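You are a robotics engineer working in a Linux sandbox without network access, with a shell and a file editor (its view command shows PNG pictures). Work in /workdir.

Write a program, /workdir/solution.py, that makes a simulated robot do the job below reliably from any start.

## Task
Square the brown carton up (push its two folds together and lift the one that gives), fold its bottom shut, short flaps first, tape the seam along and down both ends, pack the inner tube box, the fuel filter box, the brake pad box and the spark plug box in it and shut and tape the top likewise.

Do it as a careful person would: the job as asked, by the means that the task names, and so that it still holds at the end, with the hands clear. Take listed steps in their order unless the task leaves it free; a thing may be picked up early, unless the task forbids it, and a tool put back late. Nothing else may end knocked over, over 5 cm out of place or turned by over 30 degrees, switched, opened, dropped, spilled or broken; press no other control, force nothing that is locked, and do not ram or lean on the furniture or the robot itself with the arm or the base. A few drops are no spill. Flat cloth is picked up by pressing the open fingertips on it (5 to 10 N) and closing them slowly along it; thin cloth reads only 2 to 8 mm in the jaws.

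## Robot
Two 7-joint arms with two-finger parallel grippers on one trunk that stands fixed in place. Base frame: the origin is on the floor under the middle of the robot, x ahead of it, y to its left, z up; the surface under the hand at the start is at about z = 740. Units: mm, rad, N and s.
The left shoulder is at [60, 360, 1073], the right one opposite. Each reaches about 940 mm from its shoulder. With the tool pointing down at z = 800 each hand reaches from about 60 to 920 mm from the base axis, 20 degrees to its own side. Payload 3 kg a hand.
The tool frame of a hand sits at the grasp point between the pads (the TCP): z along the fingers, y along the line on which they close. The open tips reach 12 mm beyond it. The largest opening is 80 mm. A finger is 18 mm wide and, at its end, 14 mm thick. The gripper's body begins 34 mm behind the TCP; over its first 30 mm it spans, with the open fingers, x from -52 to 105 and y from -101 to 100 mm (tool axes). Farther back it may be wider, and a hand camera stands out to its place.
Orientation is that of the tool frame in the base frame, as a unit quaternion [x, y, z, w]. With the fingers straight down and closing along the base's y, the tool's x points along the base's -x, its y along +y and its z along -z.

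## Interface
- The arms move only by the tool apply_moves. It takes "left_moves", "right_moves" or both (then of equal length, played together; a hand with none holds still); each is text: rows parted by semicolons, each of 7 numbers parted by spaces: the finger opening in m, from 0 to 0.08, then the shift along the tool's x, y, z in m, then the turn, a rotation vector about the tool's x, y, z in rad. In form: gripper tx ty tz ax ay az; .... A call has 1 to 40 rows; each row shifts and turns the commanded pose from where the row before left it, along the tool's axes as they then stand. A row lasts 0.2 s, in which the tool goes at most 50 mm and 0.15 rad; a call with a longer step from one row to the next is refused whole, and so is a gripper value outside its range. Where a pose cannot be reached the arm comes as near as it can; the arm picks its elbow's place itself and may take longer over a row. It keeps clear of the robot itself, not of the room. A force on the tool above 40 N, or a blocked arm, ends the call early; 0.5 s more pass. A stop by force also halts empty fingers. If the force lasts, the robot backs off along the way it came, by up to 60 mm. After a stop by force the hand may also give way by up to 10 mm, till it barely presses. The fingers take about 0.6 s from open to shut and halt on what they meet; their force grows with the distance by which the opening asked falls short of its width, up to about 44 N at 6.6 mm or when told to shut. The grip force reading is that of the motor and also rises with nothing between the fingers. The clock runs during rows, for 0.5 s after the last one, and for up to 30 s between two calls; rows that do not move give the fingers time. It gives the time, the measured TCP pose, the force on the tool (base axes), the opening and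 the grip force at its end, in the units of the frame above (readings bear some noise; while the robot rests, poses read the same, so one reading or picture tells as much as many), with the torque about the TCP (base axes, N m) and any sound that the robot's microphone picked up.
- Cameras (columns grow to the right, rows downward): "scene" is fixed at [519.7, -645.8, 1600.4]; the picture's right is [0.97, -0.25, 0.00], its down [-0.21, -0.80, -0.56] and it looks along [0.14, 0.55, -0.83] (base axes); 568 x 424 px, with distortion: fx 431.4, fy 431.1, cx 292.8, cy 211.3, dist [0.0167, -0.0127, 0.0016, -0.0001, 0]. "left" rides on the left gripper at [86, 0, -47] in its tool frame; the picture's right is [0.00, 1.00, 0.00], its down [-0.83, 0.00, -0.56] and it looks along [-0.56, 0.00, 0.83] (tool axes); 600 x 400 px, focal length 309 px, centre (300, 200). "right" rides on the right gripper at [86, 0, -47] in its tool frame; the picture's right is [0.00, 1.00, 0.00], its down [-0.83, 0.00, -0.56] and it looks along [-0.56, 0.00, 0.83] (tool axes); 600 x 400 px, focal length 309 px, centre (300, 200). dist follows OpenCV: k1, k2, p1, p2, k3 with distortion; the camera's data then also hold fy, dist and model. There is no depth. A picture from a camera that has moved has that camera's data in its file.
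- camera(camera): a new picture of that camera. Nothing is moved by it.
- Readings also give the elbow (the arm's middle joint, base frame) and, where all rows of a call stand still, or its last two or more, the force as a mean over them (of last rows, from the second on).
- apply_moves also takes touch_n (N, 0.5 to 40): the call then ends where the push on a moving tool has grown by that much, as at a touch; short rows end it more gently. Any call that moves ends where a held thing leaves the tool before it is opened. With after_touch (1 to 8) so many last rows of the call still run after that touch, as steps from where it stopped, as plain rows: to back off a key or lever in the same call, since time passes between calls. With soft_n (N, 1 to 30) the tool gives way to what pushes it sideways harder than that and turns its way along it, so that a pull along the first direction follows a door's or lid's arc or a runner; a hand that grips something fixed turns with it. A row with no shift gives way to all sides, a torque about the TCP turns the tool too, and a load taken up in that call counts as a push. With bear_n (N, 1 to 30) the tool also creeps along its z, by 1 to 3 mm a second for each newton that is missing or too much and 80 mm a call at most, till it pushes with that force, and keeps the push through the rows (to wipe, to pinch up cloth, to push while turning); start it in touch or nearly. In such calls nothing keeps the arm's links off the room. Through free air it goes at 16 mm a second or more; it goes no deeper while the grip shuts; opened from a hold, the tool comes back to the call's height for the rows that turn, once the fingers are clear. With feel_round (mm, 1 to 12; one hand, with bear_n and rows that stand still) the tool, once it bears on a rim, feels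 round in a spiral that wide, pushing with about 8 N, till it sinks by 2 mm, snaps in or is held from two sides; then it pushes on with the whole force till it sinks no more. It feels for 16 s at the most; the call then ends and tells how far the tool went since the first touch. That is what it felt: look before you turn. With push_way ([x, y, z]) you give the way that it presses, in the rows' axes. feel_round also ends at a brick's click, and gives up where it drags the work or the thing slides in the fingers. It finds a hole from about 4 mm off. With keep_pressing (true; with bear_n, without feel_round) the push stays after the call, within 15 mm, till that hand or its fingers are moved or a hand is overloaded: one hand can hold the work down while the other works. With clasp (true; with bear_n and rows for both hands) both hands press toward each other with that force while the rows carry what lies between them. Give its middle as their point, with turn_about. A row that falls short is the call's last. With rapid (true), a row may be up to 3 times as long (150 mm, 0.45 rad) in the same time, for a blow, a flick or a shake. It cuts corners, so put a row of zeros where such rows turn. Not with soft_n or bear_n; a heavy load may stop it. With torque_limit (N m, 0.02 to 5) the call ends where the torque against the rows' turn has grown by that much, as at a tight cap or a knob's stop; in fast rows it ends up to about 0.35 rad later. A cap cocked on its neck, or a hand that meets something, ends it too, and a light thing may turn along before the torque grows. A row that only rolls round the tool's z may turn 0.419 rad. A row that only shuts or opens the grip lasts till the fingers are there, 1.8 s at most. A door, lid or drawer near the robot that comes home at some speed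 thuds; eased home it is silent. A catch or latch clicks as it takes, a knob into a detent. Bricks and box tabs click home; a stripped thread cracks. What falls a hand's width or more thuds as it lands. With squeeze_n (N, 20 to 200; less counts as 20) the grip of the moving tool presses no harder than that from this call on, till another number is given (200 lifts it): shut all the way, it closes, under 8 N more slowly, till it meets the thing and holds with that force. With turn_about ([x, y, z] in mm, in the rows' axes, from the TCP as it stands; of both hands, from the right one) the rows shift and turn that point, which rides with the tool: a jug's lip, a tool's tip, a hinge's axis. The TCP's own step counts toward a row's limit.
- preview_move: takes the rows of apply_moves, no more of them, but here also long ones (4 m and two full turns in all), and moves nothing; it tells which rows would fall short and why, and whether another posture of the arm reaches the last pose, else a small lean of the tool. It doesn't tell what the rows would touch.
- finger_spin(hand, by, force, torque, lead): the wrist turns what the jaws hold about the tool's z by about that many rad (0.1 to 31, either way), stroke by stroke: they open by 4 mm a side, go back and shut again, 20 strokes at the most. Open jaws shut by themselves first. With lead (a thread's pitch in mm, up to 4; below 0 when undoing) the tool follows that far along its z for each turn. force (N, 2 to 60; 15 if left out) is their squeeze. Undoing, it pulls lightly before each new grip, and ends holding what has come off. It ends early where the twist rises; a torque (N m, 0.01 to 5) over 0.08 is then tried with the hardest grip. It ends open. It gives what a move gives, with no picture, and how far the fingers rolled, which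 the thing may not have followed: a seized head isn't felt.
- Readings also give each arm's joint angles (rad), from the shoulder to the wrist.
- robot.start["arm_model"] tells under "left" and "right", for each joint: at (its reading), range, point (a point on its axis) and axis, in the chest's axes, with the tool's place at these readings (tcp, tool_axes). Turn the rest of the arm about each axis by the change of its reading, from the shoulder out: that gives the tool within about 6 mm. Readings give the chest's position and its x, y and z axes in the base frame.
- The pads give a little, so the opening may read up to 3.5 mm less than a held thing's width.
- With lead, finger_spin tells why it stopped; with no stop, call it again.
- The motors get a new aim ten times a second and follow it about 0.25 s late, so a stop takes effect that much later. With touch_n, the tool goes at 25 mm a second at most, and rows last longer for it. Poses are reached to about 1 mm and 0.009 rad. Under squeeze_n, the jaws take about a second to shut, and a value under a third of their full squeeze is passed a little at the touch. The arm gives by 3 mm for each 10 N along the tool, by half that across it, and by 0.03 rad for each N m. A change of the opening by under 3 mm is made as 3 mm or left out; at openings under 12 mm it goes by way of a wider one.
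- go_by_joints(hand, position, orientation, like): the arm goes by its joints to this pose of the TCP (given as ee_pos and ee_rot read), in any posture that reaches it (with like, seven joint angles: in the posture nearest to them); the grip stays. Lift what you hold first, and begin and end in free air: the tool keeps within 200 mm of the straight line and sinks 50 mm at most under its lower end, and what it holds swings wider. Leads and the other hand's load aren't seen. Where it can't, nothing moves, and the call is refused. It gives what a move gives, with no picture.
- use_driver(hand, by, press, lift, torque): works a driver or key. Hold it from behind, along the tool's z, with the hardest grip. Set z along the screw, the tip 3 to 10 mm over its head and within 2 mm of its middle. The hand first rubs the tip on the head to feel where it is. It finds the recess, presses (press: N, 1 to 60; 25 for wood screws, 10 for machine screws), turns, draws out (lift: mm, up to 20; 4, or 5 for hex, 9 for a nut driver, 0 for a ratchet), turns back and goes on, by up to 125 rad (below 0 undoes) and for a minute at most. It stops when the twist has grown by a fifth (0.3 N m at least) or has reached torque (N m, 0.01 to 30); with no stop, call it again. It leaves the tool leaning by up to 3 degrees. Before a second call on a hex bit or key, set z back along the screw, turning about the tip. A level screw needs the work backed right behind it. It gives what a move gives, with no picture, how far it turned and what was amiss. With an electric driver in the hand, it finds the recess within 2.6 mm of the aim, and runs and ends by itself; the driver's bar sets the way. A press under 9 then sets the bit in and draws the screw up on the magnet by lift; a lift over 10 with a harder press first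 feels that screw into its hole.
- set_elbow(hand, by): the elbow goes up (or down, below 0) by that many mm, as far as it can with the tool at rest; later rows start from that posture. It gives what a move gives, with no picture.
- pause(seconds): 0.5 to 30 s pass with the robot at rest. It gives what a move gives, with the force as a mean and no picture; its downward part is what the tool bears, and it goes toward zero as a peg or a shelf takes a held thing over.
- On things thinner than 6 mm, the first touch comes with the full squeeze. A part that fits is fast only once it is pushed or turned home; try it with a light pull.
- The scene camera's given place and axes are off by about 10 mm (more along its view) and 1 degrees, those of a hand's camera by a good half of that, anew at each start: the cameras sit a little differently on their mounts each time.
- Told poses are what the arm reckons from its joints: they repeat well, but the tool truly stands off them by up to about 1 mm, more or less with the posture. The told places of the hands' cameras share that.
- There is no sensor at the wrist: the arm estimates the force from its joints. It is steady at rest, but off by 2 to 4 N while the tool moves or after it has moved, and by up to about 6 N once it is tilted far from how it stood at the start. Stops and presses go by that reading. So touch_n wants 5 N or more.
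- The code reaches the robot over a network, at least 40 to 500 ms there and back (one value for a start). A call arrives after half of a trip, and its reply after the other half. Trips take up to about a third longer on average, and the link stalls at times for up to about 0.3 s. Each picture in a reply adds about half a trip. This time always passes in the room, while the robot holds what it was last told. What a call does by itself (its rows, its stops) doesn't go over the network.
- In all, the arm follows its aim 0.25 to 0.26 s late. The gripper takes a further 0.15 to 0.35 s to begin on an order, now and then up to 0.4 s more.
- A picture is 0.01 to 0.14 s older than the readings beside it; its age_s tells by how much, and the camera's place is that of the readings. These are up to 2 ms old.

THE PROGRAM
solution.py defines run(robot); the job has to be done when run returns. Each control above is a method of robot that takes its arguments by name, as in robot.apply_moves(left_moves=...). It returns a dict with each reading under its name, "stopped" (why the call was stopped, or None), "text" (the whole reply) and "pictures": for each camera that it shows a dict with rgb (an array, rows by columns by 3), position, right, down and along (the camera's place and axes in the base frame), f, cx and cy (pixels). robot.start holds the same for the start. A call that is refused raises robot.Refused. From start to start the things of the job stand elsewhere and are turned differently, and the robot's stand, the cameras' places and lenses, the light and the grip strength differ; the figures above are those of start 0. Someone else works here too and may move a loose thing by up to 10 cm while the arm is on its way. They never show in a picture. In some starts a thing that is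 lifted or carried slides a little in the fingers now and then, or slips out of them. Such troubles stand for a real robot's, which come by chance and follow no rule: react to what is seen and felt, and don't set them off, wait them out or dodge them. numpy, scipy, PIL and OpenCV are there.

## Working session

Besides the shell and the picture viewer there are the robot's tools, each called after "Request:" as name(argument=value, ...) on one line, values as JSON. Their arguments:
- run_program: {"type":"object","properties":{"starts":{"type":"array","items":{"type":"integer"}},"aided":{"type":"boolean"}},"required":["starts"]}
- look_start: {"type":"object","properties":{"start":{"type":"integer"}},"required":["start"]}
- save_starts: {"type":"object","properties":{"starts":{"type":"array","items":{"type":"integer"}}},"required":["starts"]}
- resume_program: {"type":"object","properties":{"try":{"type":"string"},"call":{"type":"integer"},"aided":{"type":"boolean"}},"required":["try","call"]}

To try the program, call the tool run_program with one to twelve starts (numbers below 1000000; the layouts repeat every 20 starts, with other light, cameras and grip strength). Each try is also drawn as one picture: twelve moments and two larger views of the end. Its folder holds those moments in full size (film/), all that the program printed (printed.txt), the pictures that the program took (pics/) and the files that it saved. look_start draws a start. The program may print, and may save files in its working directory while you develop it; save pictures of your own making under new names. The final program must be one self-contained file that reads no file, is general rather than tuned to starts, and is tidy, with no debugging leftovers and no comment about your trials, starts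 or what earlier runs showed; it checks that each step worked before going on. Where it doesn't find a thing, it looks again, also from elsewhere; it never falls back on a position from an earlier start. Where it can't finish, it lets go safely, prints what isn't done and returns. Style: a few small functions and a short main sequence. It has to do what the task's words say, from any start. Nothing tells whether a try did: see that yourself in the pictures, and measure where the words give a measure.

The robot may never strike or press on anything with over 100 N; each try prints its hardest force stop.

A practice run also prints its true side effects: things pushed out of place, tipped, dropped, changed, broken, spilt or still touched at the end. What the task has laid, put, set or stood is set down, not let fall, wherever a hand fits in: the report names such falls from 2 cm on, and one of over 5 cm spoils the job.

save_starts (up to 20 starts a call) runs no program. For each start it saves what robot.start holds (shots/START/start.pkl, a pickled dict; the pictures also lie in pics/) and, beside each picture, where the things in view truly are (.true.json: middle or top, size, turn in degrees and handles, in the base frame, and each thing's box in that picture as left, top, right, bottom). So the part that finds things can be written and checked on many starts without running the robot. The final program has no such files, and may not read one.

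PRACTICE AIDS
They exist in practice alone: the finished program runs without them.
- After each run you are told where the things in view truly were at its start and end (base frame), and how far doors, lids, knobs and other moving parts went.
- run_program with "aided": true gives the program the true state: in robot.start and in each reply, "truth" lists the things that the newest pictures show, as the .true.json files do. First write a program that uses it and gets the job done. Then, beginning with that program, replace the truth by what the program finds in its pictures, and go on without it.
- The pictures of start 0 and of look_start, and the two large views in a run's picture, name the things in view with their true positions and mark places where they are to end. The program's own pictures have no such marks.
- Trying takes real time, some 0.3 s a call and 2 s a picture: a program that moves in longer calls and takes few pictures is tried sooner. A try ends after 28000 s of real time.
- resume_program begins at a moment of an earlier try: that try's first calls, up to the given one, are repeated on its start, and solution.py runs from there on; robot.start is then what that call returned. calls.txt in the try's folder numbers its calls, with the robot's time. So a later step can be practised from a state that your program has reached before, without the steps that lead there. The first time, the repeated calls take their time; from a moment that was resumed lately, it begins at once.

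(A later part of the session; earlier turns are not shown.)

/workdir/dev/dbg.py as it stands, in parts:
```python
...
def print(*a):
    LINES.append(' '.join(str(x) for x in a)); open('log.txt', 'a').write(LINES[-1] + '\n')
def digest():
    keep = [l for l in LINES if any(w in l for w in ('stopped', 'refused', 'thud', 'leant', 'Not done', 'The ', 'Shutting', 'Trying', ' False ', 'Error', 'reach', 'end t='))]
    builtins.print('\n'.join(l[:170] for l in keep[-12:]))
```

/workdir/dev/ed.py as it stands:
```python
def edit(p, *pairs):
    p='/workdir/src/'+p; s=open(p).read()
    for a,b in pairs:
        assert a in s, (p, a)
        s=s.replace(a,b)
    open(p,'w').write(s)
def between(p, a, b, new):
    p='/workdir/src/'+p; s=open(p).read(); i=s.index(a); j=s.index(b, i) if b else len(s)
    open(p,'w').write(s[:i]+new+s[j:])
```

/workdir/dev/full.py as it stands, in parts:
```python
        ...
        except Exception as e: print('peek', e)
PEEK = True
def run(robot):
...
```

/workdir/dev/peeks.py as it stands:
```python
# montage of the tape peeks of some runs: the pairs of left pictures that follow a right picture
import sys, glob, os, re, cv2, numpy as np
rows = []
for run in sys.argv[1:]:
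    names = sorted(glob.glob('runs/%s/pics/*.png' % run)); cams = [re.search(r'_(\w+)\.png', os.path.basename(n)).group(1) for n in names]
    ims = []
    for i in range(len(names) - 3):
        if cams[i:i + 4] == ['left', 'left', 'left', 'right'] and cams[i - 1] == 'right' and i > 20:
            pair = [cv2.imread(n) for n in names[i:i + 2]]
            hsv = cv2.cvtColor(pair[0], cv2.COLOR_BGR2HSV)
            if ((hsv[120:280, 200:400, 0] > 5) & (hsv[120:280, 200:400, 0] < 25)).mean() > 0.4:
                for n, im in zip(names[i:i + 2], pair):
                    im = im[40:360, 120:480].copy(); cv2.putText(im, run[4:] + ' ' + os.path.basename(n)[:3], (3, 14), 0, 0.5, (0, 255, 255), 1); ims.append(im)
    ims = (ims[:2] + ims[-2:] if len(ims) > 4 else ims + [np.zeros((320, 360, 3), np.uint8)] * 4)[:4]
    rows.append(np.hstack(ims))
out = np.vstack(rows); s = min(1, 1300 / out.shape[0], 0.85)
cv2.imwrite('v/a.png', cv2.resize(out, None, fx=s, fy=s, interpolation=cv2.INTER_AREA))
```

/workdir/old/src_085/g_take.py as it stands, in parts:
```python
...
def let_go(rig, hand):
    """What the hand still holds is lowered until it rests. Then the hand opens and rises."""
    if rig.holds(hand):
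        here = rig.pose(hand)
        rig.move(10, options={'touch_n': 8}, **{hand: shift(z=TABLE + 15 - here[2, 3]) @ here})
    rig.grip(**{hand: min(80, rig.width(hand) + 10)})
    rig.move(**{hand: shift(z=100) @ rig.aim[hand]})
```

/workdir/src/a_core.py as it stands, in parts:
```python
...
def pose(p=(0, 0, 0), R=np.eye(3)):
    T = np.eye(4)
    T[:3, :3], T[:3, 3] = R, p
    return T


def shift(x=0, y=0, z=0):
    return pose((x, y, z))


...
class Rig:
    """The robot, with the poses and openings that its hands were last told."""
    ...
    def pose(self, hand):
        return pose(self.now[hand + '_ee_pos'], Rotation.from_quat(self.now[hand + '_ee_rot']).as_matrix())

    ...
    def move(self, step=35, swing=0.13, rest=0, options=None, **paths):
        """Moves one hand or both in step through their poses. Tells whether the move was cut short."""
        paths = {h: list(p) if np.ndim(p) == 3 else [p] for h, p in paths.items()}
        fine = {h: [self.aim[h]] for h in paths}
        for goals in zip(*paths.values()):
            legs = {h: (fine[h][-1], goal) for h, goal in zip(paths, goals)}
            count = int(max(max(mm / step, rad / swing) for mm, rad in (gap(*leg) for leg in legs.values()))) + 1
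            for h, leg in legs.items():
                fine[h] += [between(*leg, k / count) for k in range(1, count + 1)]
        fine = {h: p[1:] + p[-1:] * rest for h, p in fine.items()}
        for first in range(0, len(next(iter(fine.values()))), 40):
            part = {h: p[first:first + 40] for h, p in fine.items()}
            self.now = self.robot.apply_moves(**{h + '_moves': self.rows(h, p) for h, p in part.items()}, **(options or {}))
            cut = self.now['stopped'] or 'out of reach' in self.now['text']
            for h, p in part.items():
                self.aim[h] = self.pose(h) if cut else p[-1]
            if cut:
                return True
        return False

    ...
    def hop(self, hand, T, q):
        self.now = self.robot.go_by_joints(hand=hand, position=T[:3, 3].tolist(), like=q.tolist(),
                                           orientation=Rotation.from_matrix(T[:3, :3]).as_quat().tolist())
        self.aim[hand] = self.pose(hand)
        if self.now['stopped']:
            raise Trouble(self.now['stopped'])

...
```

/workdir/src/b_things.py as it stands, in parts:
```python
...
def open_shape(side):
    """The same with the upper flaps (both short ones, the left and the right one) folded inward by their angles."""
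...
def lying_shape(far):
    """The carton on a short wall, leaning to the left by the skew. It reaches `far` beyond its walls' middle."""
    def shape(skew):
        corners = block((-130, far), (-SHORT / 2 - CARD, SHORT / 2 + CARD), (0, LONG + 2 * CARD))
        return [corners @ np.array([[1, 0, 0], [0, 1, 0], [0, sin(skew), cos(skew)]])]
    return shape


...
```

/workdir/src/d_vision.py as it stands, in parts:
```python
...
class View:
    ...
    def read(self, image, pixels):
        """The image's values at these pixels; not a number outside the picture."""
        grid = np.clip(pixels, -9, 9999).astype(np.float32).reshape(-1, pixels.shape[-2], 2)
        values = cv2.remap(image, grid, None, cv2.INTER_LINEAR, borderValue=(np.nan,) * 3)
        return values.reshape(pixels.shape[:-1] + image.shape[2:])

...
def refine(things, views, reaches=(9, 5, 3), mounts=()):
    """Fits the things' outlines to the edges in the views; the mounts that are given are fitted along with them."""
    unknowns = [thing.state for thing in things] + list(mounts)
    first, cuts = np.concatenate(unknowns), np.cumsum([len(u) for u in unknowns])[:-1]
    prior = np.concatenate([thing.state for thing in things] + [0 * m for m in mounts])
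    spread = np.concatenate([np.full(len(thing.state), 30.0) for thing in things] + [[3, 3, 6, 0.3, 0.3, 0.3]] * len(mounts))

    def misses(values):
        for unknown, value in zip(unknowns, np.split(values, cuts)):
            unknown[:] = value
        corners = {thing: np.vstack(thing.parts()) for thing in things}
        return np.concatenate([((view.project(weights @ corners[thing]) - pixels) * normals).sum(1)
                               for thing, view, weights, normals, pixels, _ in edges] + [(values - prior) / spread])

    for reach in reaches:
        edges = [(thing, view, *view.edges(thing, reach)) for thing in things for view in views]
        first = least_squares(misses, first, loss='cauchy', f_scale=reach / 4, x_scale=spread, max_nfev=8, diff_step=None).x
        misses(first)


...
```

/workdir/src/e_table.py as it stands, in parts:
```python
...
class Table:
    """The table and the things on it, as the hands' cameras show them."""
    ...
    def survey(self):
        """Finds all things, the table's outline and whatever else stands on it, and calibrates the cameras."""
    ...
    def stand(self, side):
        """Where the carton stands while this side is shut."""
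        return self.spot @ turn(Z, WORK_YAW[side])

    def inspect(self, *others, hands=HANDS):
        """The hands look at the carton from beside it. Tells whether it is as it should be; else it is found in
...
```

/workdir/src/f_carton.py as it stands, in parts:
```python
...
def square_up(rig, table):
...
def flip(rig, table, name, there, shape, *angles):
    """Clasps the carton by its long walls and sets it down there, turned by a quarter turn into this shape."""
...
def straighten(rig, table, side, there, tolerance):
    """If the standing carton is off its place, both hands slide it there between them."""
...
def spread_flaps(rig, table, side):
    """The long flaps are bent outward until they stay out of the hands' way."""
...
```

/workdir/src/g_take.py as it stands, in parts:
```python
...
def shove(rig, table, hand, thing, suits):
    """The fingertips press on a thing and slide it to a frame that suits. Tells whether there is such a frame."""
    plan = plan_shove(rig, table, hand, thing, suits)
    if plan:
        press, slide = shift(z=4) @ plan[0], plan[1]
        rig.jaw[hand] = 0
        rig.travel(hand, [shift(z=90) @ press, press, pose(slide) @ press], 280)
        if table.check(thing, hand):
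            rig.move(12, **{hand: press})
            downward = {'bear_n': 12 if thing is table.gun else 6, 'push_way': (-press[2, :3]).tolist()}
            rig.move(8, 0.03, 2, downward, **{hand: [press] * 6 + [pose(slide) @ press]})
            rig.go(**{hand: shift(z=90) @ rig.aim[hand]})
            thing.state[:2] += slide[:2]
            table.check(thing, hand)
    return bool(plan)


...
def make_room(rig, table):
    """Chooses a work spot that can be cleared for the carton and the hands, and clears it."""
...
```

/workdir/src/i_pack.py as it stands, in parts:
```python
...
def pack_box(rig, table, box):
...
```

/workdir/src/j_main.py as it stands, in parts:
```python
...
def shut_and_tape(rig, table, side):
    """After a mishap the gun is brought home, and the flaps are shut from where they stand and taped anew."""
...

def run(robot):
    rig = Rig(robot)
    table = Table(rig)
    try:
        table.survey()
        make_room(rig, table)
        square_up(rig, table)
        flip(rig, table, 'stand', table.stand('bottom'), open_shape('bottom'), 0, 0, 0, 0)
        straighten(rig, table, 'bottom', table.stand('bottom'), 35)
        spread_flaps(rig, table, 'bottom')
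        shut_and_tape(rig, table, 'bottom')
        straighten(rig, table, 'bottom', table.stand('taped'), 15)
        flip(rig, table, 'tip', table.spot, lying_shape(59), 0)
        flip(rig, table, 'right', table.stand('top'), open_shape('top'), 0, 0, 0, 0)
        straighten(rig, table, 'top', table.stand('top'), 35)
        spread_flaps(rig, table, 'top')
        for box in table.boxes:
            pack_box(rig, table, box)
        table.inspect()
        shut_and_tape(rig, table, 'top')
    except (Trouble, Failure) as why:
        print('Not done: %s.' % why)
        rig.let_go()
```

View /workdir/v/a.png

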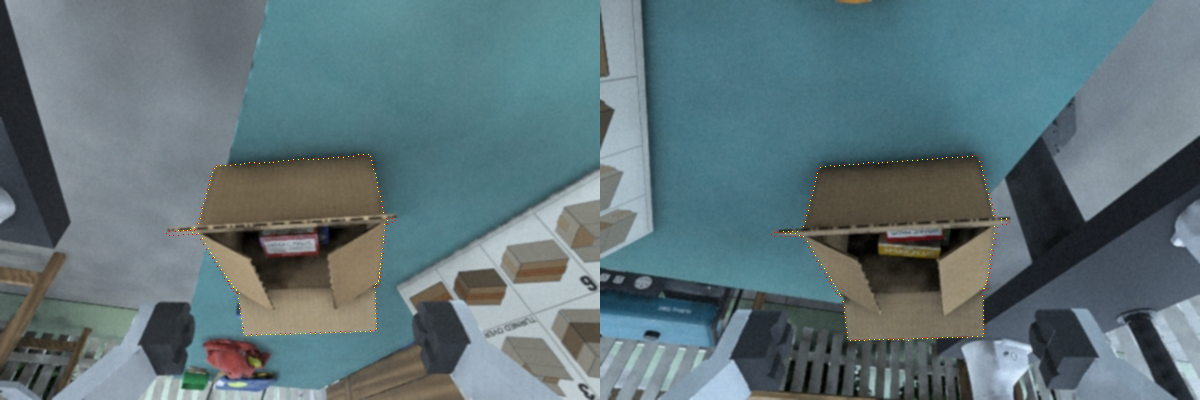

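```bash
cd /workdir; python3 - <<'E'
exec(open('/workdir/dev/ed.py').read())
edit('d_vision.py',
("""
    def misses(values):""", """    slack = np.concatenate([np.where(np.arange(len(thing.state)) < 3, np.inf, 18) for thing in things] + [[np.inf] * 6] * len(mounts))

    def misses(values):"""),
("""max_nfev=8, diff_step=None).x
""", """max_nfev=8).x
        first = np.clip(first, prior - slack, prior + slack)        # an angle that hardly shows must not run off
"""))
edit('g_take.py', ("shift(z=4) @ plan[0], plan[1]", "shift(z=10) @ plan[0], plan[1]"), ("[press] * 6 + [pose(slide) @ press]", "[press] * 8 + [pose(slide) @ press]"))
between('j_main.py', 'def run(robot)', None, '''def set_up(rig, table):
    table.survey()
    make_room(rig, table)
    square_up(rig, table)


def close_bottom(rig, table):
    flip(rig, table, 'stand', table.stand('bottom'), open_shape('bottom'), 0, 0, 0, 0)
    straighten(rig, table, 'bottom', table.stand('bottom'), 35)
    spread_flaps(rig, table, 'bottom')
    shut_and_tape(rig, table, 'bottom')


def turn_upright(rig, table):
    straighten(rig, table, 'bottom', table.stand('taped'), 15)
    flip(rig, table, 'tip', table.spot, lying_shape(59), 0)
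    flip(rig, table, 'right', table.stand('top'), open_shape('top'), 0, 0, 0, 0)
    straighten(rig, table, 'top', table.stand('top'), 35)


def pack(rig, table):
    spread_flaps(rig, table, 'top')
    for box in table.boxes:
        pack_box(rig, table, box)


def close_top(rig, table):
    table.inspect()
    shut_and_tape(rig, table, 'top')


def run(robot):
    rig = Rig(robot)
    table = Table(rig)
    left = [(set_up, 'squaring the carton up'), (close_bottom, 'shutting and taping its bottom'), (turn_upright, 'turning it upright'),
            (pack, 'packing the boxes'), (close_top, 'shutting and taping its top')]
    try:
        while left:
            left[0][0](rig, table)
            left.pop(0)
    except (Trouble, Failure, robot.Refused) as why:
        print('Stopped: %s. Not done: %s.' % (why, ', '.join(name for _, name in left)))
        rig.let_go()
''')
E
sed -i 's/^PEEK = True/PEEK = False/' dev/dbg.py; sed -i "s/' False ', //; s/'Not done', /'Not done', 'shove', /" dev/dbg.py
./build.sh full
```

```text
(no output)
```

Request:
run_program(starts=[219,211,214,215,216,202], aided=true)

```text
start 219: the program ran to its end; ended at 652 s after 327 calls; force stops 1, the hardest at 40 N; side effects: brake pad box was let fall 2 cm into its place; picture: runs/106_start219/film.png
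truly, at the start (base frame, mm): inner tube box middle [587.0, 81.0, 762.0], turned 37.0 degrees; brown carton inside top [394.0, -145.0, 818.0], turned -85.0 degrees; fuel filter box middle [709.0, 84.0, 760.0], turned 158.0 degrees; brake pad box middle [472.0, 186.0, 751.0], turned -71.0 degrees; spark plug box middle [416.0, 82.0, 753.0], turned 135.0 degrees; brown carton back top flap middle [550.0, -281.0, 751.0], turned to 0.0 degrees (shut 90.0, open 0.0); brown carton right top flap middle [549.0, -311.0, 744.0], turned to -0.0 degrees (shut 90.0, open 0.0); brown carton back wall middle [457.0, -289.0, 751.0], turned to 178.0 degrees (shut 90.0, open 0.0); brown carton right wall middle [460.0, -320.0, 744.0], turned to 2.0 degrees (shut 90.0, open 0.0); brown carton front top flap middle [537.0, -132.0, 742.0], turned to 0.0 degrees (shut 90.0, open 0.0); brown carton left top flap middle [530.0, -102.0, 748.0], turned to 0.0 degrees (shut 90.0, open 0.0); brown carton left wall middle [441.0, -110.0, 748.0], turned to 2.0 degrees (shut 90.0, open 0.0); leaflet middle [899.0, -232.0, 873.0], turned -94.0 degrees; brown carton back bottom flap middle [364.0, -298.0, 751.0], turned to 0.0 degrees (shut 90.0, open 0.0); brown carton right bottom flap middle [370.0, -328.0, 744.0], turned to -0.0 degrees (shut 90.0, open 0.0); blue tape gun middle [532.0, -535.0, 769.0], turned -5.0 degrees
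truly, at the end (base frame, mm): brown carton middle [507.0, -130.0, 797.0], turned 27.0 degrees; brown carton front top flap middle [524.0, -164.0, 853.0], turned to 90.3 degrees (shut 90.0, open 0.0); brown carton back top flap middle [565.0, -229.0, 853.0], turned to 90.3 degrees (shut 90.0, open 0.0); blue tape gun middle [531.0, -537.0, 769.0], turned -7.0 degrees; brown carton back wall middle [583.0, -263.0, 797.0], turned to 92.6 degrees (shut 90.0, open 0.0); brown carton right top flap middle [607.0, -167.0, 849.0], turned to 90.0 degrees (shut 90.0, open 0.0); brown carton left top flap middle [483.0, -226.0, 849.0], turned to 90.0 degrees (shut 90.0, open 0.0); brown carton right wall middle [640.0, -148.0, 797.0], turned to 87.4 degrees (shut 90.0, open 0.0); brown carton left wall middle [450.0, -245.0, 797.0], turned to 87.4 degrees (shut 90.0, open 0.0); leaflet middle [899.0, -232.0, 873.0], turned -94.0 degrees
truly, parts that move: brown carton back top flap turns from 90 (shut) to 0 (open) degrees: 0 at the start, -86.6 to 90.3 on the way, 90.3 at the end; brown carton right top flap turns from 90 (shut) to 0 (open) degrees: -0 at the start, -0 to 90.4 on the way, 90 at the end; brown carton back wall turns from 90 (shut) to 0 (open) degrees: 178 at the start, 47.4 to 178 on the way, 92.6 at the end; brown carton right wall turns from 90 (shut) to 0 (open) degrees: 2 at the start, 2 to 132.6 on the way, 87.4 at the end; brown carton front top flap turns from 90 (shut) to 0 (open) degrees: 0 at the start, -85.8 to 90.3 on the way, 90.3 at the end; brown carton left top flap turns from 90 (shut) to 0 (open) degrees: 0 at the start, 0 to 90.2 on the way, 90 at the end; brown carton left wall turns from 90 (shut) to 0 (open) degrees: 2 at the start,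 2 to 132.6 on the way, 87.4 at the end; brown carton back bottom flap turns from 90 (shut) to 0 (open) degrees: 0 at the start, -54 to 90.3 on the way, 90 at the end
   #15 t=21 stopped in row 6 (left hand): the force on the tool passed its limit at 40 N (the readings are from after the stop); the commanded pose is now the measured on
Trying again: the carton has not opened.
   #230 t=466 stopped in row 8 (left hand): the force on the tool changed by as much as was asked; the commanded pose now lies on the row's line, as far along as the tool
end t=652 btf=90 ftf=90 ltf=90 lw=87 rtf=90

start 211: the program ran to its end; ended at 748 s after 373 calls; force stops 0; side effects: none; picture: runs/106_start211/film.png
truly, at the start (base frame, mm): brown carton middle [638.0, -264.0, 742.0], turned -91.0 degrees; inner tube box middle [611.0, -56.0, 762.0], turned -63.0 degrees; brown carton inside top [588.0, -263.0, 818.0], turned -91.0 degrees; fuel filter box middle [752.0, -12.0, 760.0], turned -83.0 degrees; brake pad box middle [481.0, 16.0, 751.0], turned 33.0 degrees; spark plug box middle [504.0, -85.0, 753.0], turned -136.0 degrees; brown carton back bottom flap middle [542.0, -413.0, 751.0], turned to 0.0 degrees (shut 90.0, open 0.0); brown carton front bottom flap middle [544.0, -263.0, 742.0], turned to 0.0 degrees (shut 90.0, open 0.0); brown carton left bottom flap middle [548.0, -233.0, 748.0], turned to 0.0 degrees (shut 90.0, open 0.0); brown carton right bottom flap middle [546.0, -443.0, 744.0], turned to -0.0 degrees (shut 90.0, open 0.0); brown carton back wall middle [636.0, -414.0, 751.0], turned to 178.0 degrees (shut 90.0, open 0.0); brown carton left wall middle [638.0, -234.0, 748.0], turned to 2.0 degrees (shut 90.0, open 0.0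); brown carton right wall middle [636.0, -444.0, 744.0], turned to 2.0 degrees (shut 90.0, open 0.0); brown carton back top flap middle [730.0, -415.0, 751.0], turned to 0.0 degrees (shut 90.0, open 0.0); brown carton front top flap middle [731.0, -265.0, 742.0], turned to 0.0 degrees (shut 90.0, open 0.0); brown carton left top flap middle [728.0, -235.0, 748.0], turned to 0.0 degrees (shut 90.0, open 0.0)
truly, at the end (base frame, mm): brown carton middle [509.0, -133.0, 797.0], turned 29.0 degrees; brown carton front top flap middle [528.0, -166.0, 853.0], turned to 90.3 degrees (shut 90.0, open 0.0); brown carton back top flap middle [571.0, -230.0, 853.0], turned to 90.3 degrees (shut 90.0, open 0.0); brown carton back wall middle [590.0, -264.0, 797.0], turned to 92.6 degrees (shut 90.0, open 0.0); brown carton right top flap middle [610.0, -166.0, 849.0], turned to 90.0 degrees (shut 90.0, open 0.0); brown carton left top flap middle [489.0, -230.0, 849.0], turned to 90.0 degrees (shut 90.0, open 0.0); blue tape gun middle [659.0, -610.0, 769.0], turned 22.0 degrees; brown carton right wall middle [643.0, -146.0, 797.0], turned to 87.4 degrees (shut 90.0, open 0.0); brown carton left wall middle [456.0, -250.0, 797.0], turned to 87.4 degrees (shut 90.0, open 0.0); leaflet middle [978.0, -231.0, 873.0], turned -91.0 degrees
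truly, parts that move: brown carton back bottom flap turns from 90 (shut) to 0 (open) degrees: 0 at the start, -55.4 to 90.3 on the way, 90 at the end; brown carton front bottom flap turns from 90 (shut) to 0 (open) degrees: 0 at the start, -55.6 to 90.3 on the way, 90 at the end; brown carton left bottom flap turns from 90 (shut) to 0 (open) degrees: 0 at the start, 0 to 90 on the way, 89.7 at the end; brown carton right bottom flap turns from 90 (shut) to 0 (open) degrees: -0 at the start, -0 to 90 on the way, 89.7 at the end; brown carton back wall turns from 90 (shut) to 0 (open) degrees: 178 at the start, 67.5 to 178 on the way, 92.6 at the end; brown carton left wall turns from 90 (shut) to 0 (open) degrees: 2 at the start, 2 to 112.5 on the way, 87.4 at the end; brown carton right wall turns from 90 (shut) to 0 (open) degrees: 2 at the start, 2 to 112.5 on the way, 87.4 at the end; brown carton back top flap turns from 90 (shut) to 0 (open) degrees: 0 at the start, -86.3 to 90.3 on the way, 90.3 at the end
== shove tape gun True [  9.  -32.9   0. ]
== shove brake pad box True [ 1.  30.3  0.2]
== shove inner tube box True [55.7 54.6  0.3]
== shove spark plug box True [ 69.8 120.5   0.1]
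   #249 t=503 stopped in row 8 (left hand): the force on the tool changed by as much as was asked; the commanded pose now lies on the row's line, as far along as the tool
   #338 t=678 heard: thud / stopped in row 15 (right hand): the held thing left the tool; the commanded pose is now the measured one
The tape gun: stopped in row 15 (right hand): the held thing left the tool; the commanded pose is now the measured one.
end t=748 btf=90 ftf=90 ltf=90 lw=87 rtf=90

start 214: the program ran to its end; ended at 936 s after 458 calls; force stops 0; side effects: pc fuel filter box was dropped, not set down; fuel filter box was let fall 7 cm into its place; picture: runs/106_start214/film.png
truly, at the start (base frame, mm): brown carton middle [645.0, -213.0, 742.0], turned -78.0 degrees; inner tube box middle [742.0, -41.0, 762.0], turned -15.0 degrees; brown carton inside top [597.0, -223.0, 818.0], turned -78.0 degrees; fuel filter box middle [592.0, 31.0, 760.0], turned 165.0 degrees; brake pad box middle [691.0, 73.0, 751.0], turned -71.0 degrees; spark plug box middle [567.0, -56.0, 753.0], turned -166.0 degrees; brown carton back bottom flap middle [585.0, -379.0, 751.0], turned to 0.0 degrees (shut 90.0, open 0.0); brown carton right bottom flap middle [595.0, -408.0, 744.0], turned to -0.0 degrees (shut 90.0, open 0.0); brown carton back wall middle [676.0, -359.0, 751.0], turned to 178.0 degrees (shut 90.0, open 0.0); brown carton right wall middle [683.0, -389.0, 744.0], turned to 2.0 degrees (shut 90.0, open 0.0); brown carton front bottom flap middle [553.0, -232.0, 742.0], turned to 0.0 degrees (shut 90.0, open 0.0); brown carton left bottom flap middle [551.0, -202.0, 748.0], turned to 0.0 degrees (shut 90.0, open 0.0); brown carton back top flap middle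 [768.0, -340.0, 751.0], turned to 0.0 degrees (shut 90.0, open 0.0); brown carton left wall middle [639.0, -183.0, 748.0], turned to 2.0 degrees (shut 90.0, open 0.0); blue tape gun middle [761.0, -624.0, 769.0], turned 28.0 degrees; brown carton front top flap middle [737.0, -193.0, 742.0], turned to 0.0 degrees (shut 90.0, open 0.0)
truly, at the end (base frame, mm): brown carton middle [557.0, -126.0, 797.0], turned 20.0 degrees; inner tube box middle [589.0, -200.0, 769.0], turned 24.0 degrees; fuel filter box middle [552.0, -156.0, 766.0], turned -158.0 degrees; brake pad box middle [586.0, -221.0, 802.0], turned 19.0 degrees; spark plug box middle [608.0, -129.0, 784.0], turned -158.0 degrees; brown carton right top flap middle [686.0, -160.0, 887.0], turned to 0.0 degrees (shut 90.0, open 0.0); brown carton front top flap middle [546.0, -96.0, 875.0], turned to -55.4 degrees (shut 90.0, open 0.0); brown carton back top flap middle [626.0, -298.0, 874.0], turned to -56.4 degrees (shut 90.0, open 0.0); brown carton left top flap middle [486.0, -234.0, 887.0], turned to 0.0 degrees (shut 90.0, open 0.0); brown carton right wall middle [687.0, -160.0, 797.0], turned to 87.5 degrees (shut 90.0, open 0.0); brown carton back wall middle [616.0, -268.0, 797.0], turned to 92.5 degrees (shut 90.0, open 0.0); brown carton left wall middle [486.0, -234.0, 797.0], turned to 87.5 degrees (shut 90.0, open 0.0); brown carton right bottom flap middle [651.0, -175.0, 745.0], turned to 89.8 degrees (shut 90.0, open 0.0); brown carton left bottom flap middle [521.0, -219.0, 745.0], turned to 89.7 degrees (shut 90.0, open 0.0); blue tape gun middle [763.0, -626.0, 769.0], turned 28.0 degrees; leaflet middle [998.0, -197.0, 873.0], turned -88.0 degrees
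truly, parts that move: brown carton back bottom flap turns from 90 (shut) to 0 (open) degrees: 0 at the start, -55.3 to 90.2 on the way, 90.1 at the end; brown carton right bottom flap turns from 90 (shut) to 0 (open) degrees: -0 at the start, -0 to 90 on the way, 89.8 at the end; brown carton back wall turns from 90 (shut) to 0 (open) degrees: 178 at the start, 65.5 to 178 on the way, 92.5 at the end; brown carton right wall turns from 90 (shut) to 0 (open) degrees: 2 at the start, 2 to 114.5 on the way, 87.5 at the end; brown carton front bottom flap turns from 90 (shut) to 0 (open) degrees: 0 at the start, -55.1 to 90.3 on the way, 90 at the end; brown carton left bottom flap turns from 90 (shut) to 0 (open) degrees: 0 at the start, 0 to 90 on the way, 89.7 at the end; brown carton back top flap turns from 90 (shut) to 0 (open) degrees: 0 at the start, -70.9 to 2 on the way, -56.4 at the end; brown carton left wall turns from 90 (shut) to 0 (open) degrees: 2 at the start, 2 to 114.5 on the way, 87.5 at the end
The spark plug box: stopped in row 10 (left hand): the held thing left the tool; the commanded pose is now the measured one.
Trying again: the left arm does not reach.
Trying again: the spark plug box has not been gripped yet.
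Trying again: the left arm does not reach.
== shove spark plug box False [0. 0. 0.]
Trying again: there is no room to take the spark plug box.
== shove spark plug box False [0. 0. 0.]
Trying again: there is no room to take the spark plug box.
== shove spark plug box False [0. 0. 0.]
Trying again: there is no room to take the spark plug box.
Stopped: there is no room to take the spark plug box. Not done: packing the boxes, shutting and taping its top.
end t=936 btf=-56 ftf=-55 lbf=90 lw=88 rbf=90

start 215: the program ran to its end; ended at 649 s after 327 calls; force stops 0; side effects: fuel filter box was let fall 3 cm into its place; picture: runs/106_start215/film.png
truly, at the start (base frame, mm): brown carton middle [489.0, -167.0, 742.0], turned -92.0 degrees; inner tube box middle [646.0, 38.0, 762.0], turned -24.0 degrees; brown carton inside top [439.0, -165.0, 818.0], turned -92.0 degrees; fuel filter box middle [334.0, -54.0, 760.0], turned -93.0 degrees; brake pad box middle [456.0, 28.0, 751.0], turned 3.0 degrees; spark plug box middle [322.0, 76.0, 753.0], turned -84.0 degrees; brown carton back wall middle [483.0, -317.0, 751.0], turned to 178.0 degrees (shut 90.0, open 0.0); brown carton back bottom flap middle [389.0, -313.0, 751.0], turned to 0.0 degrees (shut 90.0, open 0.0); brown carton right wall middle [481.0, -347.0, 744.0], turned to 2.0 degrees (shut 90.0, open 0.0); brown carton right bottom flap middle [392.0, -343.0, 744.0], turned to -0.0 degrees (shut 90.0, open 0.0); brown carton front bottom flap middle [395.0, -163.0, 742.0], turned to 0.0 degrees (shut 90.0, open 0.0); brown carton left wall middle [490.0, -137.0, 748.0], turned to 2.0 degrees (shut 90.0, open 0.0); brown carton left bottom flap middle [400.0, -133.0, 748.0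], turned to 0.0 degrees (shut 90.0, open 0.0); brown carton back top flap middle [576.0, -321.0, 751.0], turned to 0.0 degrees (shut 90.0, open 0.0); brown carton right top flap middle [571.0, -350.0, 744.0], turned to -0.0 degrees (shut 90.0, open 0.0); brown carton front top flap middle [583.0, -171.0, 742.0], turned to 0.0 degrees (shut 90.0, open 0.0)
truly, at the end (base frame, mm): brown carton middle [475.0, -172.0, 797.0], turned 26.0 degrees; brown carton back top flap middle [531.0, -273.0, 853.0], turned to 90.3 degrees (shut 90.0, open 0.0); brown carton front top flap middle [492.0, -206.0, 853.0], turned to 90.3 degrees (shut 90.0, open 0.0); blue tape gun middle [490.0, -556.0, 769.0], turned 23.0 degrees; brown carton back wall middle [547.0, -307.0, 797.0], turned to 92.6 degrees (shut 90.0, open 0.0); brown carton left top flap middle [449.0, -268.0, 849.0], turned to 90.0 degrees (shut 90.0, open 0.0); brown carton right top flap middle [574.0, -211.0, 849.0], turned to 90.0 degrees (shut 90.0, open 0.0); brown carton left wall middle [415.0, -286.0, 797.0], turned to 87.4 degrees (shut 90.0, open 0.0); brown carton right wall middle [608.0, -193.0, 797.0], turned to 87.4 degrees (shut 90.0, open 0.0); leaflet middle [841.0, -294.0, 873.0], turned -94.0 degrees
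truly, parts that move: brown carton back wall turns from 90 (shut) to 0 (open) degrees: 178 at the start, 46.7 to 178 on the way, 92.6 at the end; brown carton back bottom flap turns from 90 (shut) to 0 (open) degrees: 0 at the start, -55.1 to 90.3 on the way, 90 at the end; brown carton right wall turns from 90 (shut) to 0 (open) degrees: 2 at the start, 2 to 133.3 on the way, 87.4 at the end; brown carton right bottom flap turns from 90 (shut) to 0 (open) degrees: -0 at the start, -0 to 90 on the way, 89.7 at the end; brown carton front bottom flap turns from 90 (shut) to 0 (open) degrees: 0 at the start, -55.6 to 90.3 on the way, 90 at the end; brown carton left wall turns from 90 (shut) to 0 (open) degrees: 2 at the start, 2 to 133.3 on the way, 87.4 at the end; brown carton left bottom flap turns from 90 (shut) to 0 (open) degrees: 0 at the start, 0 to 90 on the way, 89.7 at the end; brown carton back top flap turns from 90 (shut) to 0 (open) degrees: 0 at the start, -88.9 to 90.3 on the way, 90.3 at the end
   #216 t=439 stopped in row 8 (left hand): the force on the tool changed by as much as was asked; the commanded pose now lies on the row's line, as far along as the tool
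end t=649 btf=90 ftf=90 ltf=90 lw=87 rtf=90

start 216: the program ran to its end; ended at 807 s after 343 calls; force stops 0; side effects: none; picture: runs/106_start216/film.png
truly, at the start (base frame, mm): brown carton middle [617.0, -190.0, 742.0], turned -85.0 degrees; inner tube box middle [651.0, 14.0, 762.0], turned -57.0 degrees; brown carton inside top [568.0, -194.0, 818.0], turned -85.0 degrees; fuel filter box middle [792.0, 56.0, 760.0], turned -23.0 degrees; brake pad box middle [494.0, 59.0, 751.0], turned 91.0 degrees; spark plug box middle [462.0, -93.0, 753.0], turned -87.0 degrees; brown carton back bottom flap middle [536.0, -347.0, 751.0], turned to 0.0 degrees (shut 90.0, open 0.0); brown carton back wall middle [630.0, -340.0, 751.0], turned to 178.0 degrees (shut 90.0, open 0.0); brown carton front bottom flap middle [524.0, -198.0, 742.0], turned to 0.0 degrees (shut 90.0, open 0.0); brown carton left bottom flap middle [525.0, -168.0, 748.0], turned to 0.0 degrees (shut 90.0, open 0.0); brown carton back top flap middle [723.0, -332.0, 751.0], turned to 0.0 degrees (shut 90.0, open 0.0); brown carton left wall middle [615.0, -160.0, 748.0], turned to 2.0 degrees (shut 90.0, open 0.0); blue tape gun middle [661.0, -597.0, 769.0], turned 5.0 degrees; brown carton front top flap middle [711.0, -182.0, 742.0], turned to 0.0 degrees (shut 90.0, open 0.0); brown carton left top flap middle [705.0, -153.0, 748.0], turned to 0.0 degrees (shut 90.0, open 0.0)
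truly, at the end (base frame, mm): brown carton middle [506.0, -132.0, 797.0], turned 30.0 degrees; brown carton front top flap middle [525.0, -165.0, 853.0], turned to 90.3 degrees (shut 90.0, open 0.0); brown carton back top flap middle [569.0, -229.0, 853.0], turned to 90.3 degrees (shut 90.0, open 0.0); brown carton back wall middle [588.0, -262.0, 797.0], turned to 92.5 degrees (shut 90.0, open 0.0); brown carton right top flap middle [608.0, -164.0, 849.0], turned to 90.0 degrees (shut 90.0, open 0.0); blue tape gun middle [660.0, -598.0, 769.0], turned 4.0 degrees; brown carton left top flap middle [487.0, -230.0, 849.0], turned to 90.0 degrees (shut 90.0, open 0.0); brown carton right wall middle [640.0, -144.0, 797.0], turned to 87.5 degrees (shut 90.0, open 0.0); brown carton left wall middle [455.0, -250.0, 797.0], turned to 87.5 degrees (shut 90.0, open 0.0); leaflet middle [959.0, -230.0, 873.0], turned -92.0 degrees
truly, parts that move: brown carton back bottom flap turns from 90 (shut) to 0 (open) degrees: 0 at the start, -53.8 to 90.3 on the way, 90 at the end; brown carton back wall turns from 90 (shut) to 0 (open) degrees: 178 at the start, 57.4 to 178 on the way, 92.5 at the end; brown carton front bottom flap turns from 90 (shut) to 0 (open) degrees: 0 at the start, -55.8 to 90.3 on the way, 90 at the end; brown carton left bottom flap turns from 90 (shut) to 0 (open) degrees: 0 at the start, 0 to 90.6 on the way, 89.7 at the end; brown carton back top flap turns from 90 (shut) to 0 (open) degrees: 0 at the start, -84.5 to 90.3 on the way, 90.3 at the end; brown carton left wall turns from 90 (shut) to 0 (open) degrees: 2 at the start, 2 to 122.6 on the way, 87.5 at the end; brown carton front top flap turns from 90 (shut) to 0 (open) degrees: 0 at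 the start, -86.5 to 90.3 on the way, 90.3 at the end; brown carton left top flap turns from 90 (shut) to 0 (open) degrees: 0 at the start, 0 to 90.4 on the way, 90 at the end
== shove inner tube box True [10.1 15.   0.2]
== shove spark plug box False [0. 0. 0.]
== shove spark plug box True [-9.6 15.6  0.2]
== shove spark plug box False [0. 0. 0.]
   #32 t=81 stopped in row 4 (left hand): the force on the tool changed by as much as was asked; the commanded pose now lies on the row's line, as far along as the tool g
end t=807 btf=90 ftf=90 ltf=90 lw=88 rtf=90

start 202: the program ran to its end; ended at 783 s after 360 calls; force stops 0; side effects: inner tube box was let fall 2 cm into its place; fuel filter box was let fall 2 cm into its place; picture: runs/106_start202/film.png
truly, at the start (base frame, mm): brown carton middle [527.0, -66.0, 742.0], turned -93.0 degrees; inner tube box middle [639.0, 151.0, 762.0], turned 21.0 degrees; brown carton inside top [478.0, -63.0, 818.0], turned -93.0 degrees; fuel filter box middle [365.0, 144.0, 760.0], turned 107.0 degrees; brake pad box middle [503.0, 235.0, 751.0], turned 24.0 degrees; spark plug box middle [467.0, 138.0, 753.0], turned -35.0 degrees; brown carton back wall middle [518.0, -216.0, 751.0], turned to 178.0 degrees (shut 90.0, open 0.0); brown carton left wall middle [529.0, -36.0, 748.0], turned to 2.0 degrees (shut 90.0, open 0.0); brown carton back bottom flap middle [424.0, -210.0, 751.0], turned to 0.0 degrees (shut 90.0, open 0.0); brown carton left bottom flap middle [439.0, -31.0, 748.0], turned to 0.0 degrees (shut 90.0, open 0.0); brown carton front bottom flap middle [433.0, -60.0, 742.0], turned to 0.0 degrees (shut 90.0, open 0.0); brown carton right wall middle [516.0, -246.0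, 744.0], turned to 2.0 degrees (shut 90.0, open 0.0); brown carton back top flap middle [612.0, -221.0, 751.0], turned to 0.0 degrees (shut 90.0, open 0.0); brown carton left top flap middle [619.0, -41.0, 748.0], turned to 0.0 degrees (shut 90.0, open 0.0); brown carton front top flap middle [621.0, -72.0, 742.0], turned to 0.0 degrees (shut 90.0, open 0.0); brown carton right bottom flap middle [426.0, -240.0, 744.0], turned to -0.0 degrees (shut 90.0, open 0.0)
truly, at the end (base frame, mm): brown carton middle [507.0, -135.0, 797.0], turned 29.0 degrees; blue tape gun middle [553.0, -451.0, 769.0], turned 0.0 degrees; brown carton front top flap middle [526.0, -168.0, 853.0], turned to 90.3 degrees (shut 90.0, open 0.0); brown carton back top flap middle [569.0, -232.0, 853.0], turned to 90.3 degrees (shut 90.0, open 0.0); brown carton back wall middle [588.0, -266.0, 797.0], turned to 92.6 degrees (shut 90.0, open 0.0); brown carton right top flap middle [608.0, -168.0, 849.0], turned to 90.0 degrees (shut 90.0, open 0.0); brown carton left top flap middle [487.0, -233.0, 849.0], turned to 90.0 degrees (shut 90.0, open 0.0); brown carton right wall middle [640.0, -148.0, 797.0], turned to 87.4 degrees (shut 90.0, open 0.0); brown carton left wall middle [454.0, -253.0, 797.0], turned to 87.4 degrees (shut 90.0, open 0.0)
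truly, parts that move: brown carton back wall turns from 90 (shut) to 0 (open) degrees: 178 at the start, 74.6 to 178 on the way, 92.6 at the end; brown carton left wall turns from 90 (shut) to 0 (open) degrees: 2 at the start, 2 to 105.4 on the way, 87.4 at the end; brown carton back bottom flap turns from 90 (shut) to 0 (open) degrees: 0 at the start, -54.9 to 90.3 on the way, 90 at the end; brown carton left bottom flap turns from 90 (shut) to 0 (open) degrees: 0 at the start, 0 to 90 on the way, 89.7 at the end; brown carton front bottom flap turns from 90 (shut) to 0 (open) degrees: 0 at the start, -55.4 to 90.3 on the way, 90.1 at the end; brown carton right wall turns from 90 (shut) to 0 (open) degrees: 2 at the start, 2 to 105.4 on the way, 87.4 at the end; brown carton back top flap turns from 90 (shut) to 0 (open) degrees: 0 at the start, -87.1 to 90.3 on the way, 90.3 at the end; brown carton left top flap turns from 90 (shut) to 0 (open) degrees: 0 at the start, 0 to 90.1 on the way, 90 at the end
== shove tape gun True [  3.4 -49.6  -0.3]
   #245 t=538 stopped in row 5 (left hand): the held thing left the tool; the commanded pose is now the measured one
The spark plug box: stopped in row 5 (left hand): the held thing left the tool; the commanded pose is now the measured one.
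Trying again: the spark plug box is not in the carton.
end t=783 bbf=90 btf=90 ftf=90 ltf=90 lw=87 rtf=90
```

```bash
cd /workdir; grep -n "" runs/106_start214/log.txt | sed -n '/spread_flaps top/,$p' | cut -d: -f2- | cut -c1-200; echo; sed -n 1,8p runs/106_start219/log.txt | cut -c1-200
```

```text
== spread_flaps top done at call 348 t=727
  #350 t=733 see inner True 0.95 was [832.5 -27.5 -15.4] is [815.9 -22.6 -14.8] true [816. -22. -15.  22.   0.] 
Trying again: the inner tube box has not been gripped yet.
  #354 t=746 see inner True 0.91 was [815.9 -22.6 -14.8] is [816.8 -22.8 -14.4] true [816. -22. -15.  22.   0.] 
  #358 t=753 see inner True 0.90 was [822.  -42.1 -14.4] is [819.  -29.5 -13.7] true [819. -29. -13.  22.   0.] 
== shove inner tube box True [ 3.  -6.9  1.1]
Trying again: the inner tube box has not been gripped yet.
  #362 t=762 see inner True 0.95 was [819.  -29.5 -13.7] is [818.8 -30.  -13.2] true [819. -29. -13.  22.   0.] 
   #369 t=776 stopped in row 8 (left hand): the force on the tool changed by as much as was asked; the commanded pose now lies on the row's line, as far along as the tool got
  #372 t=780 see inner True 0.91 was [ 594.1 -203.1   24.2] is [ 593.7 -205.6   24.7] true [ 592. -205.   24.   29.    0.] 
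== pack_box inner tube box done at call 372 t=780
  #374 t=783 see fuel True 0.93 was [591.   50.5 -15. ] is [589.3  50.7 -15.1] true [590.  51. 165.  20.   0.] 
   #379 t=794 stopped in row 3 (left hand): the force on the tool changed by as much as was asked; the commanded pose now lies on the row's line, as far along as the tool got
  #382 t=797 see fuel True 0.89 was [ 559.4 -163.9   24.2] is [ 553.3 -155.8   22.8] true [ 552. -155. -158.   26.    4.] 
== pack_box fuel filter box done at call 382 t=797
  #384 t=801 see brake True 0.94 was [687.5  73.1 -70.5] is [686.4  72.6 -70.6] true [686.  74. -71.  11.   0.] 
   #388 t=810 heard: thud / stopped in row 11 (left hand): the held thing left the tool; the commanded pose is now the measured one
The brake pad box: stopped in row 11 (left hand): the held thing left the tool; the commanded pose is now the measured one.
  #407 t=845 see carton True 0.97 was [ 590.9 -179.3   24.2] is [ 587.5 -196.9   19.9   -2.5    0.5  -52.4  -55.5] true [ 586.5 -196.5   20. ] bbf=90 btf=-56 fbf=90 ftf=-55 lbf=90 lw=88 rbf=90
Trying again: the brake pad box is not in the carton.
  #411 t=854 see brake True 0.94 was [665.3  16.2 -90.5] is [663.7  16.2 -90.6] true [663.  16. -91.  11.   0.] 
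  #421 t=875 see brake True 0.84 was [ 586.2 -220.7   19.9] is [ 586.9 -221.5   19.6] true [ 586. -220.   19.   62.    0.] 
== pack_box brake pad box done at call 421 t=875
  #423 t=880 see spark True 0.94 was [771.   79.7 -64.3] is [770.8  79.9 -64.4] true [770.  81. -64.  13.   0.] 
   #427 t=888 heard: thud / stopped in row 10 (left hand): the held thing left the tool; the commanded pose is now the measured one
The spark plug box: stopped in row 10 (left hand): the held thing left the tool; the commanded pose is now the measured one.
Trying again: the left arm does not reach.
  #433 t=895 see spark True 0.94 was [770.8  79.9 -64.4] is [717.3  39.5 -46.3] true [717.  41. -47.  13.   0.] 
Trying again: the spark plug box has not been gripped yet.
  #437 t=904 see spark True 0.94 was [717.3  39.5 -46.3] is [716.9  40.2 -46.5] true [717.  41. -47.  13.   0.] 
Trying again: the left arm does not reach.
== shove spark plug box False [0. 0. 0.]
Trying again: there is no room to take the spark plug box.
== shove spark plug box False [0. 0. 0.]
Trying again: there is no room to take the spark plug box.
== shove spark plug box False [0. 0. 0.]
Trying again: there is no room to take the spark plug box.
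Stopped: there is no room to take the spark plug box. Not done: packing the boxes, shutting and taping its top.
end t=936 btf=-56 ftf=-55 lbf=90 lw=88 rbf=90

== make_room  done at call 9 t=7
  #13 t=18 see carton True 0.85 was [ 455.2 -244.9    5.4] is [ 453.8 -245.     4.6] true [ 450.5 -215.   -85. ] lw=2
   #15 t=21 stopped in row 6 (left hand): the force on the tool passed its limit at 40 N (the readings are from after the stop); the commanded pose is now the measured one
  #22 t=32 see carton False 0.02 was [ 550.  -201.2    0. ] is [ 550.  -201.2    0.    20. ] true [ 450.5 -215.   -85. ] lw=2
  #22 t=32 see carton True 0.92 was [ 453.8 -245.     4.6] is [ 455.  -246.7    4.5] true None 
Trying again: the carton has not opened.
  #28 t=38 see carton True 0.70 was [ 455.  -246.7    4.5] is [ 454.2 -245.     4.6] true [ 450.5 -215.   -85. ] lw=2
  #40 t=68 see carton True 0.80 was [ 550.  -201.2    0. ] is [ 550.5 -211.6   -0.1   24.9] true None lw=66
```

```bash
cd /workdir; grep -v " w2[0-9]" runs/106_start214/log.txt | sed -n '1,/spread_flaps top/p' | grep -v "see carton\|see tape" | cut -c1-150 | sed 's/done at call//' | tr '\n' ';' | cut -c1-3000; echo; ls runs/106_start214/pics | grep png | tail -32 | tr '\n' ' '; sed -n '348,372p' runs/106_start214/calls.txt | sed 's/apply_moves/m/; s/go_by_joints/J/; s/camera/c/; s/ s / /' | tr '\n' ';'
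```

```text
  #11 t=23 see inner True 0.93 was [742.8 -41.1 -14.7] is [742.4 -41.8 -14.9] true [742. -41. -15.  22.   0.] ;  #15 t=32 see inner True 0.90 was [819.7 -21.1 -14.9] is [815.4 -22.2 -15.3] true [815. -21. -15.  22.   0.] ;== shove inner tube box True [72.6 18.9 -0.6];  #17 t=37 see fuel True 0.93 was [593.1  31.  -15.6] is [593.4  30.2 -15.2] true [592.  31. 165.  20.   0.] ;  #21 t=44 see fuel True 0.93 was [584.3  64.  -15.2] is [593.5  29.8 -15.1] true [592.  31. 165.  20.   0.] ;== shove fuel filter box True [ 0.4 -1.3  0.5];  #23 t=49 see fuel True 0.93 was [593.5  29.8 -15.1] is [593.3  30.3 -15.1] true [592.  31. 165.  20.   0.] ;  #27 t=57 see fuel True 0.93 was [606.2  78.6 -15.1] is [593.2  29.7 -15.2] true [592.  31. 165.  20.   0.] ;== shove fuel filter box True [-0.3 -0.  -0.2];  #29 t=61 see fuel True 0.93 was [593.2  29.7 -15.2] is [593.2  30.5 -15.1] true [592.  31. 165.  20.   0.] ;  #33 t=68 see fuel True 0.93 was [584.2  64.4 -15.1] is [592.8  31.2 -15.4] true [592.  32. 164.  20.   0.] ;== shove fuel filter box True [-0.4  1.5 -0.2];  #35 t=73 see fuel True 0.93 was [592.8  31.2 -15.4] is [592.8  31.3 -15.4] true [592.  32. 164.  20.   0.] ;  #39 t=80 see fuel True 0.93 was [583.7  65.1 -15.4] is [591.5  32.3 -15.2] true [591.  33. 164.  20.   0.] ;== shove fuel filter box True [-1.3  1.1  0.2];  #41 t=84 see fuel True 0.93 was [591.5  32.3 -15.2] is [592.   32.2 -15.3] true [591.  33. 164.  20.   0.] ;  #45 t=92 see fuel True 0.93 was [583.   66.1 -15.3] is [591.4  32.6 -15.1] true [591.  33. 164.  20.   0.] ;== shove fuel filter box True [-0.1  0.3  0.1];  #47 t=96 see fuel True 0.93 was [591.4  32.6 -15.1] is [592.5  32.3 -15.3] true [591.  33. 164.  20.   0.] ;  #51 t=104 see fuel True 0.93 was [583.4  66.1 -15.3] is [591.7  34.3 -15.7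] true [590.  36. 164.  20.   0.] ;== shove fuel filter box True [ 0.3  1.7 -0.6];  #53 t=108 see fuel True 0.93 was [591.7  34.3 -15.7] is [591.5  34.9 -15.9] true [590.  36. 164.  20.   0.] ;  #57 t=115 see fuel True 0.93 was [591.5  69.9 -15.9] is [591.3  47.7 -15.2] true [590.  48. 165.  20.   0.] ;== shove fuel filter box True [-0.4 13.4  0.5];  #59 t=120 see fuel True 0.93 was [591.3  47.7 -15.2] is [591.3  47.8 -15.2] true [590.  48. 165.  20.   0.] ;  #63 t=126 see fuel True 0.93 was [586.2  67.1 -15.2] is [591.   47.7 -15.1] true [590.  48. 165.  20.   0.] ;== shove fuel filter box True [-0.3  0.   0.1];  #65 t=131 see fuel True 0.93 was [591.   47.7 -15.1] is [591.4  48.  -15.2] true [590.  48. 165.  20.   0.] ;  #69 t=138 see fuel True 0.93 was [586.2  67.3 -15.2] is [591.6  47.3 -15.1] true [590.  48. 165.  20.   0.] ;== shove fuel filter box True [ 0.6 -0.4  0. ];== shove spark plug box False [0. 0. 0.];  #71 t=148 see spark True 0.93 was [567.5 -56.6  14.4] is [567.  -56.3  14.3] true [ 567.  -56. -166.   13.    0.] ;   #75 t=155 stopped in row 3 (left hand): the held thing left the tool; the commanded pose is now the measured one;Trying again: stopped in row 3 (left hand): the 

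337_left.png 338_right.png 351_left.png 352_right.png 368_left.png 369_right.png 385_left.png 386_right.png 395_left.png 396_right.png 398_left.png 402_left.png 406_left.png 411_left.png 421_left.png 423_left.png 432_left.png 434_left.png 442_left.png 445_left.png 446_right.png 449_left.png 450_right.png 453_left.png 457_left.png 458_right.png 462_left.png 472_left.png 474_left.png 485_left.png 489_left.png 509_scene.png 348 727.5 c;349 733.4 m;350 733.5 c;351 734.5 m;352 736.1 m;353 745.7 m;354 745.9 c;355 748.2 m;356 751.4 m;357 752.6 m;358 752.7 c;359 753.7 m;360 755.3 m;361 762.4 m;362 762.5 c;363 763.6 m;364 765.6 m;365 767.3 m;366 769.1 m;367 771.5 J;368 773.2 m;369 776.4 m;370 777.6 m;371 779.9 m;372 780.0 c;
```

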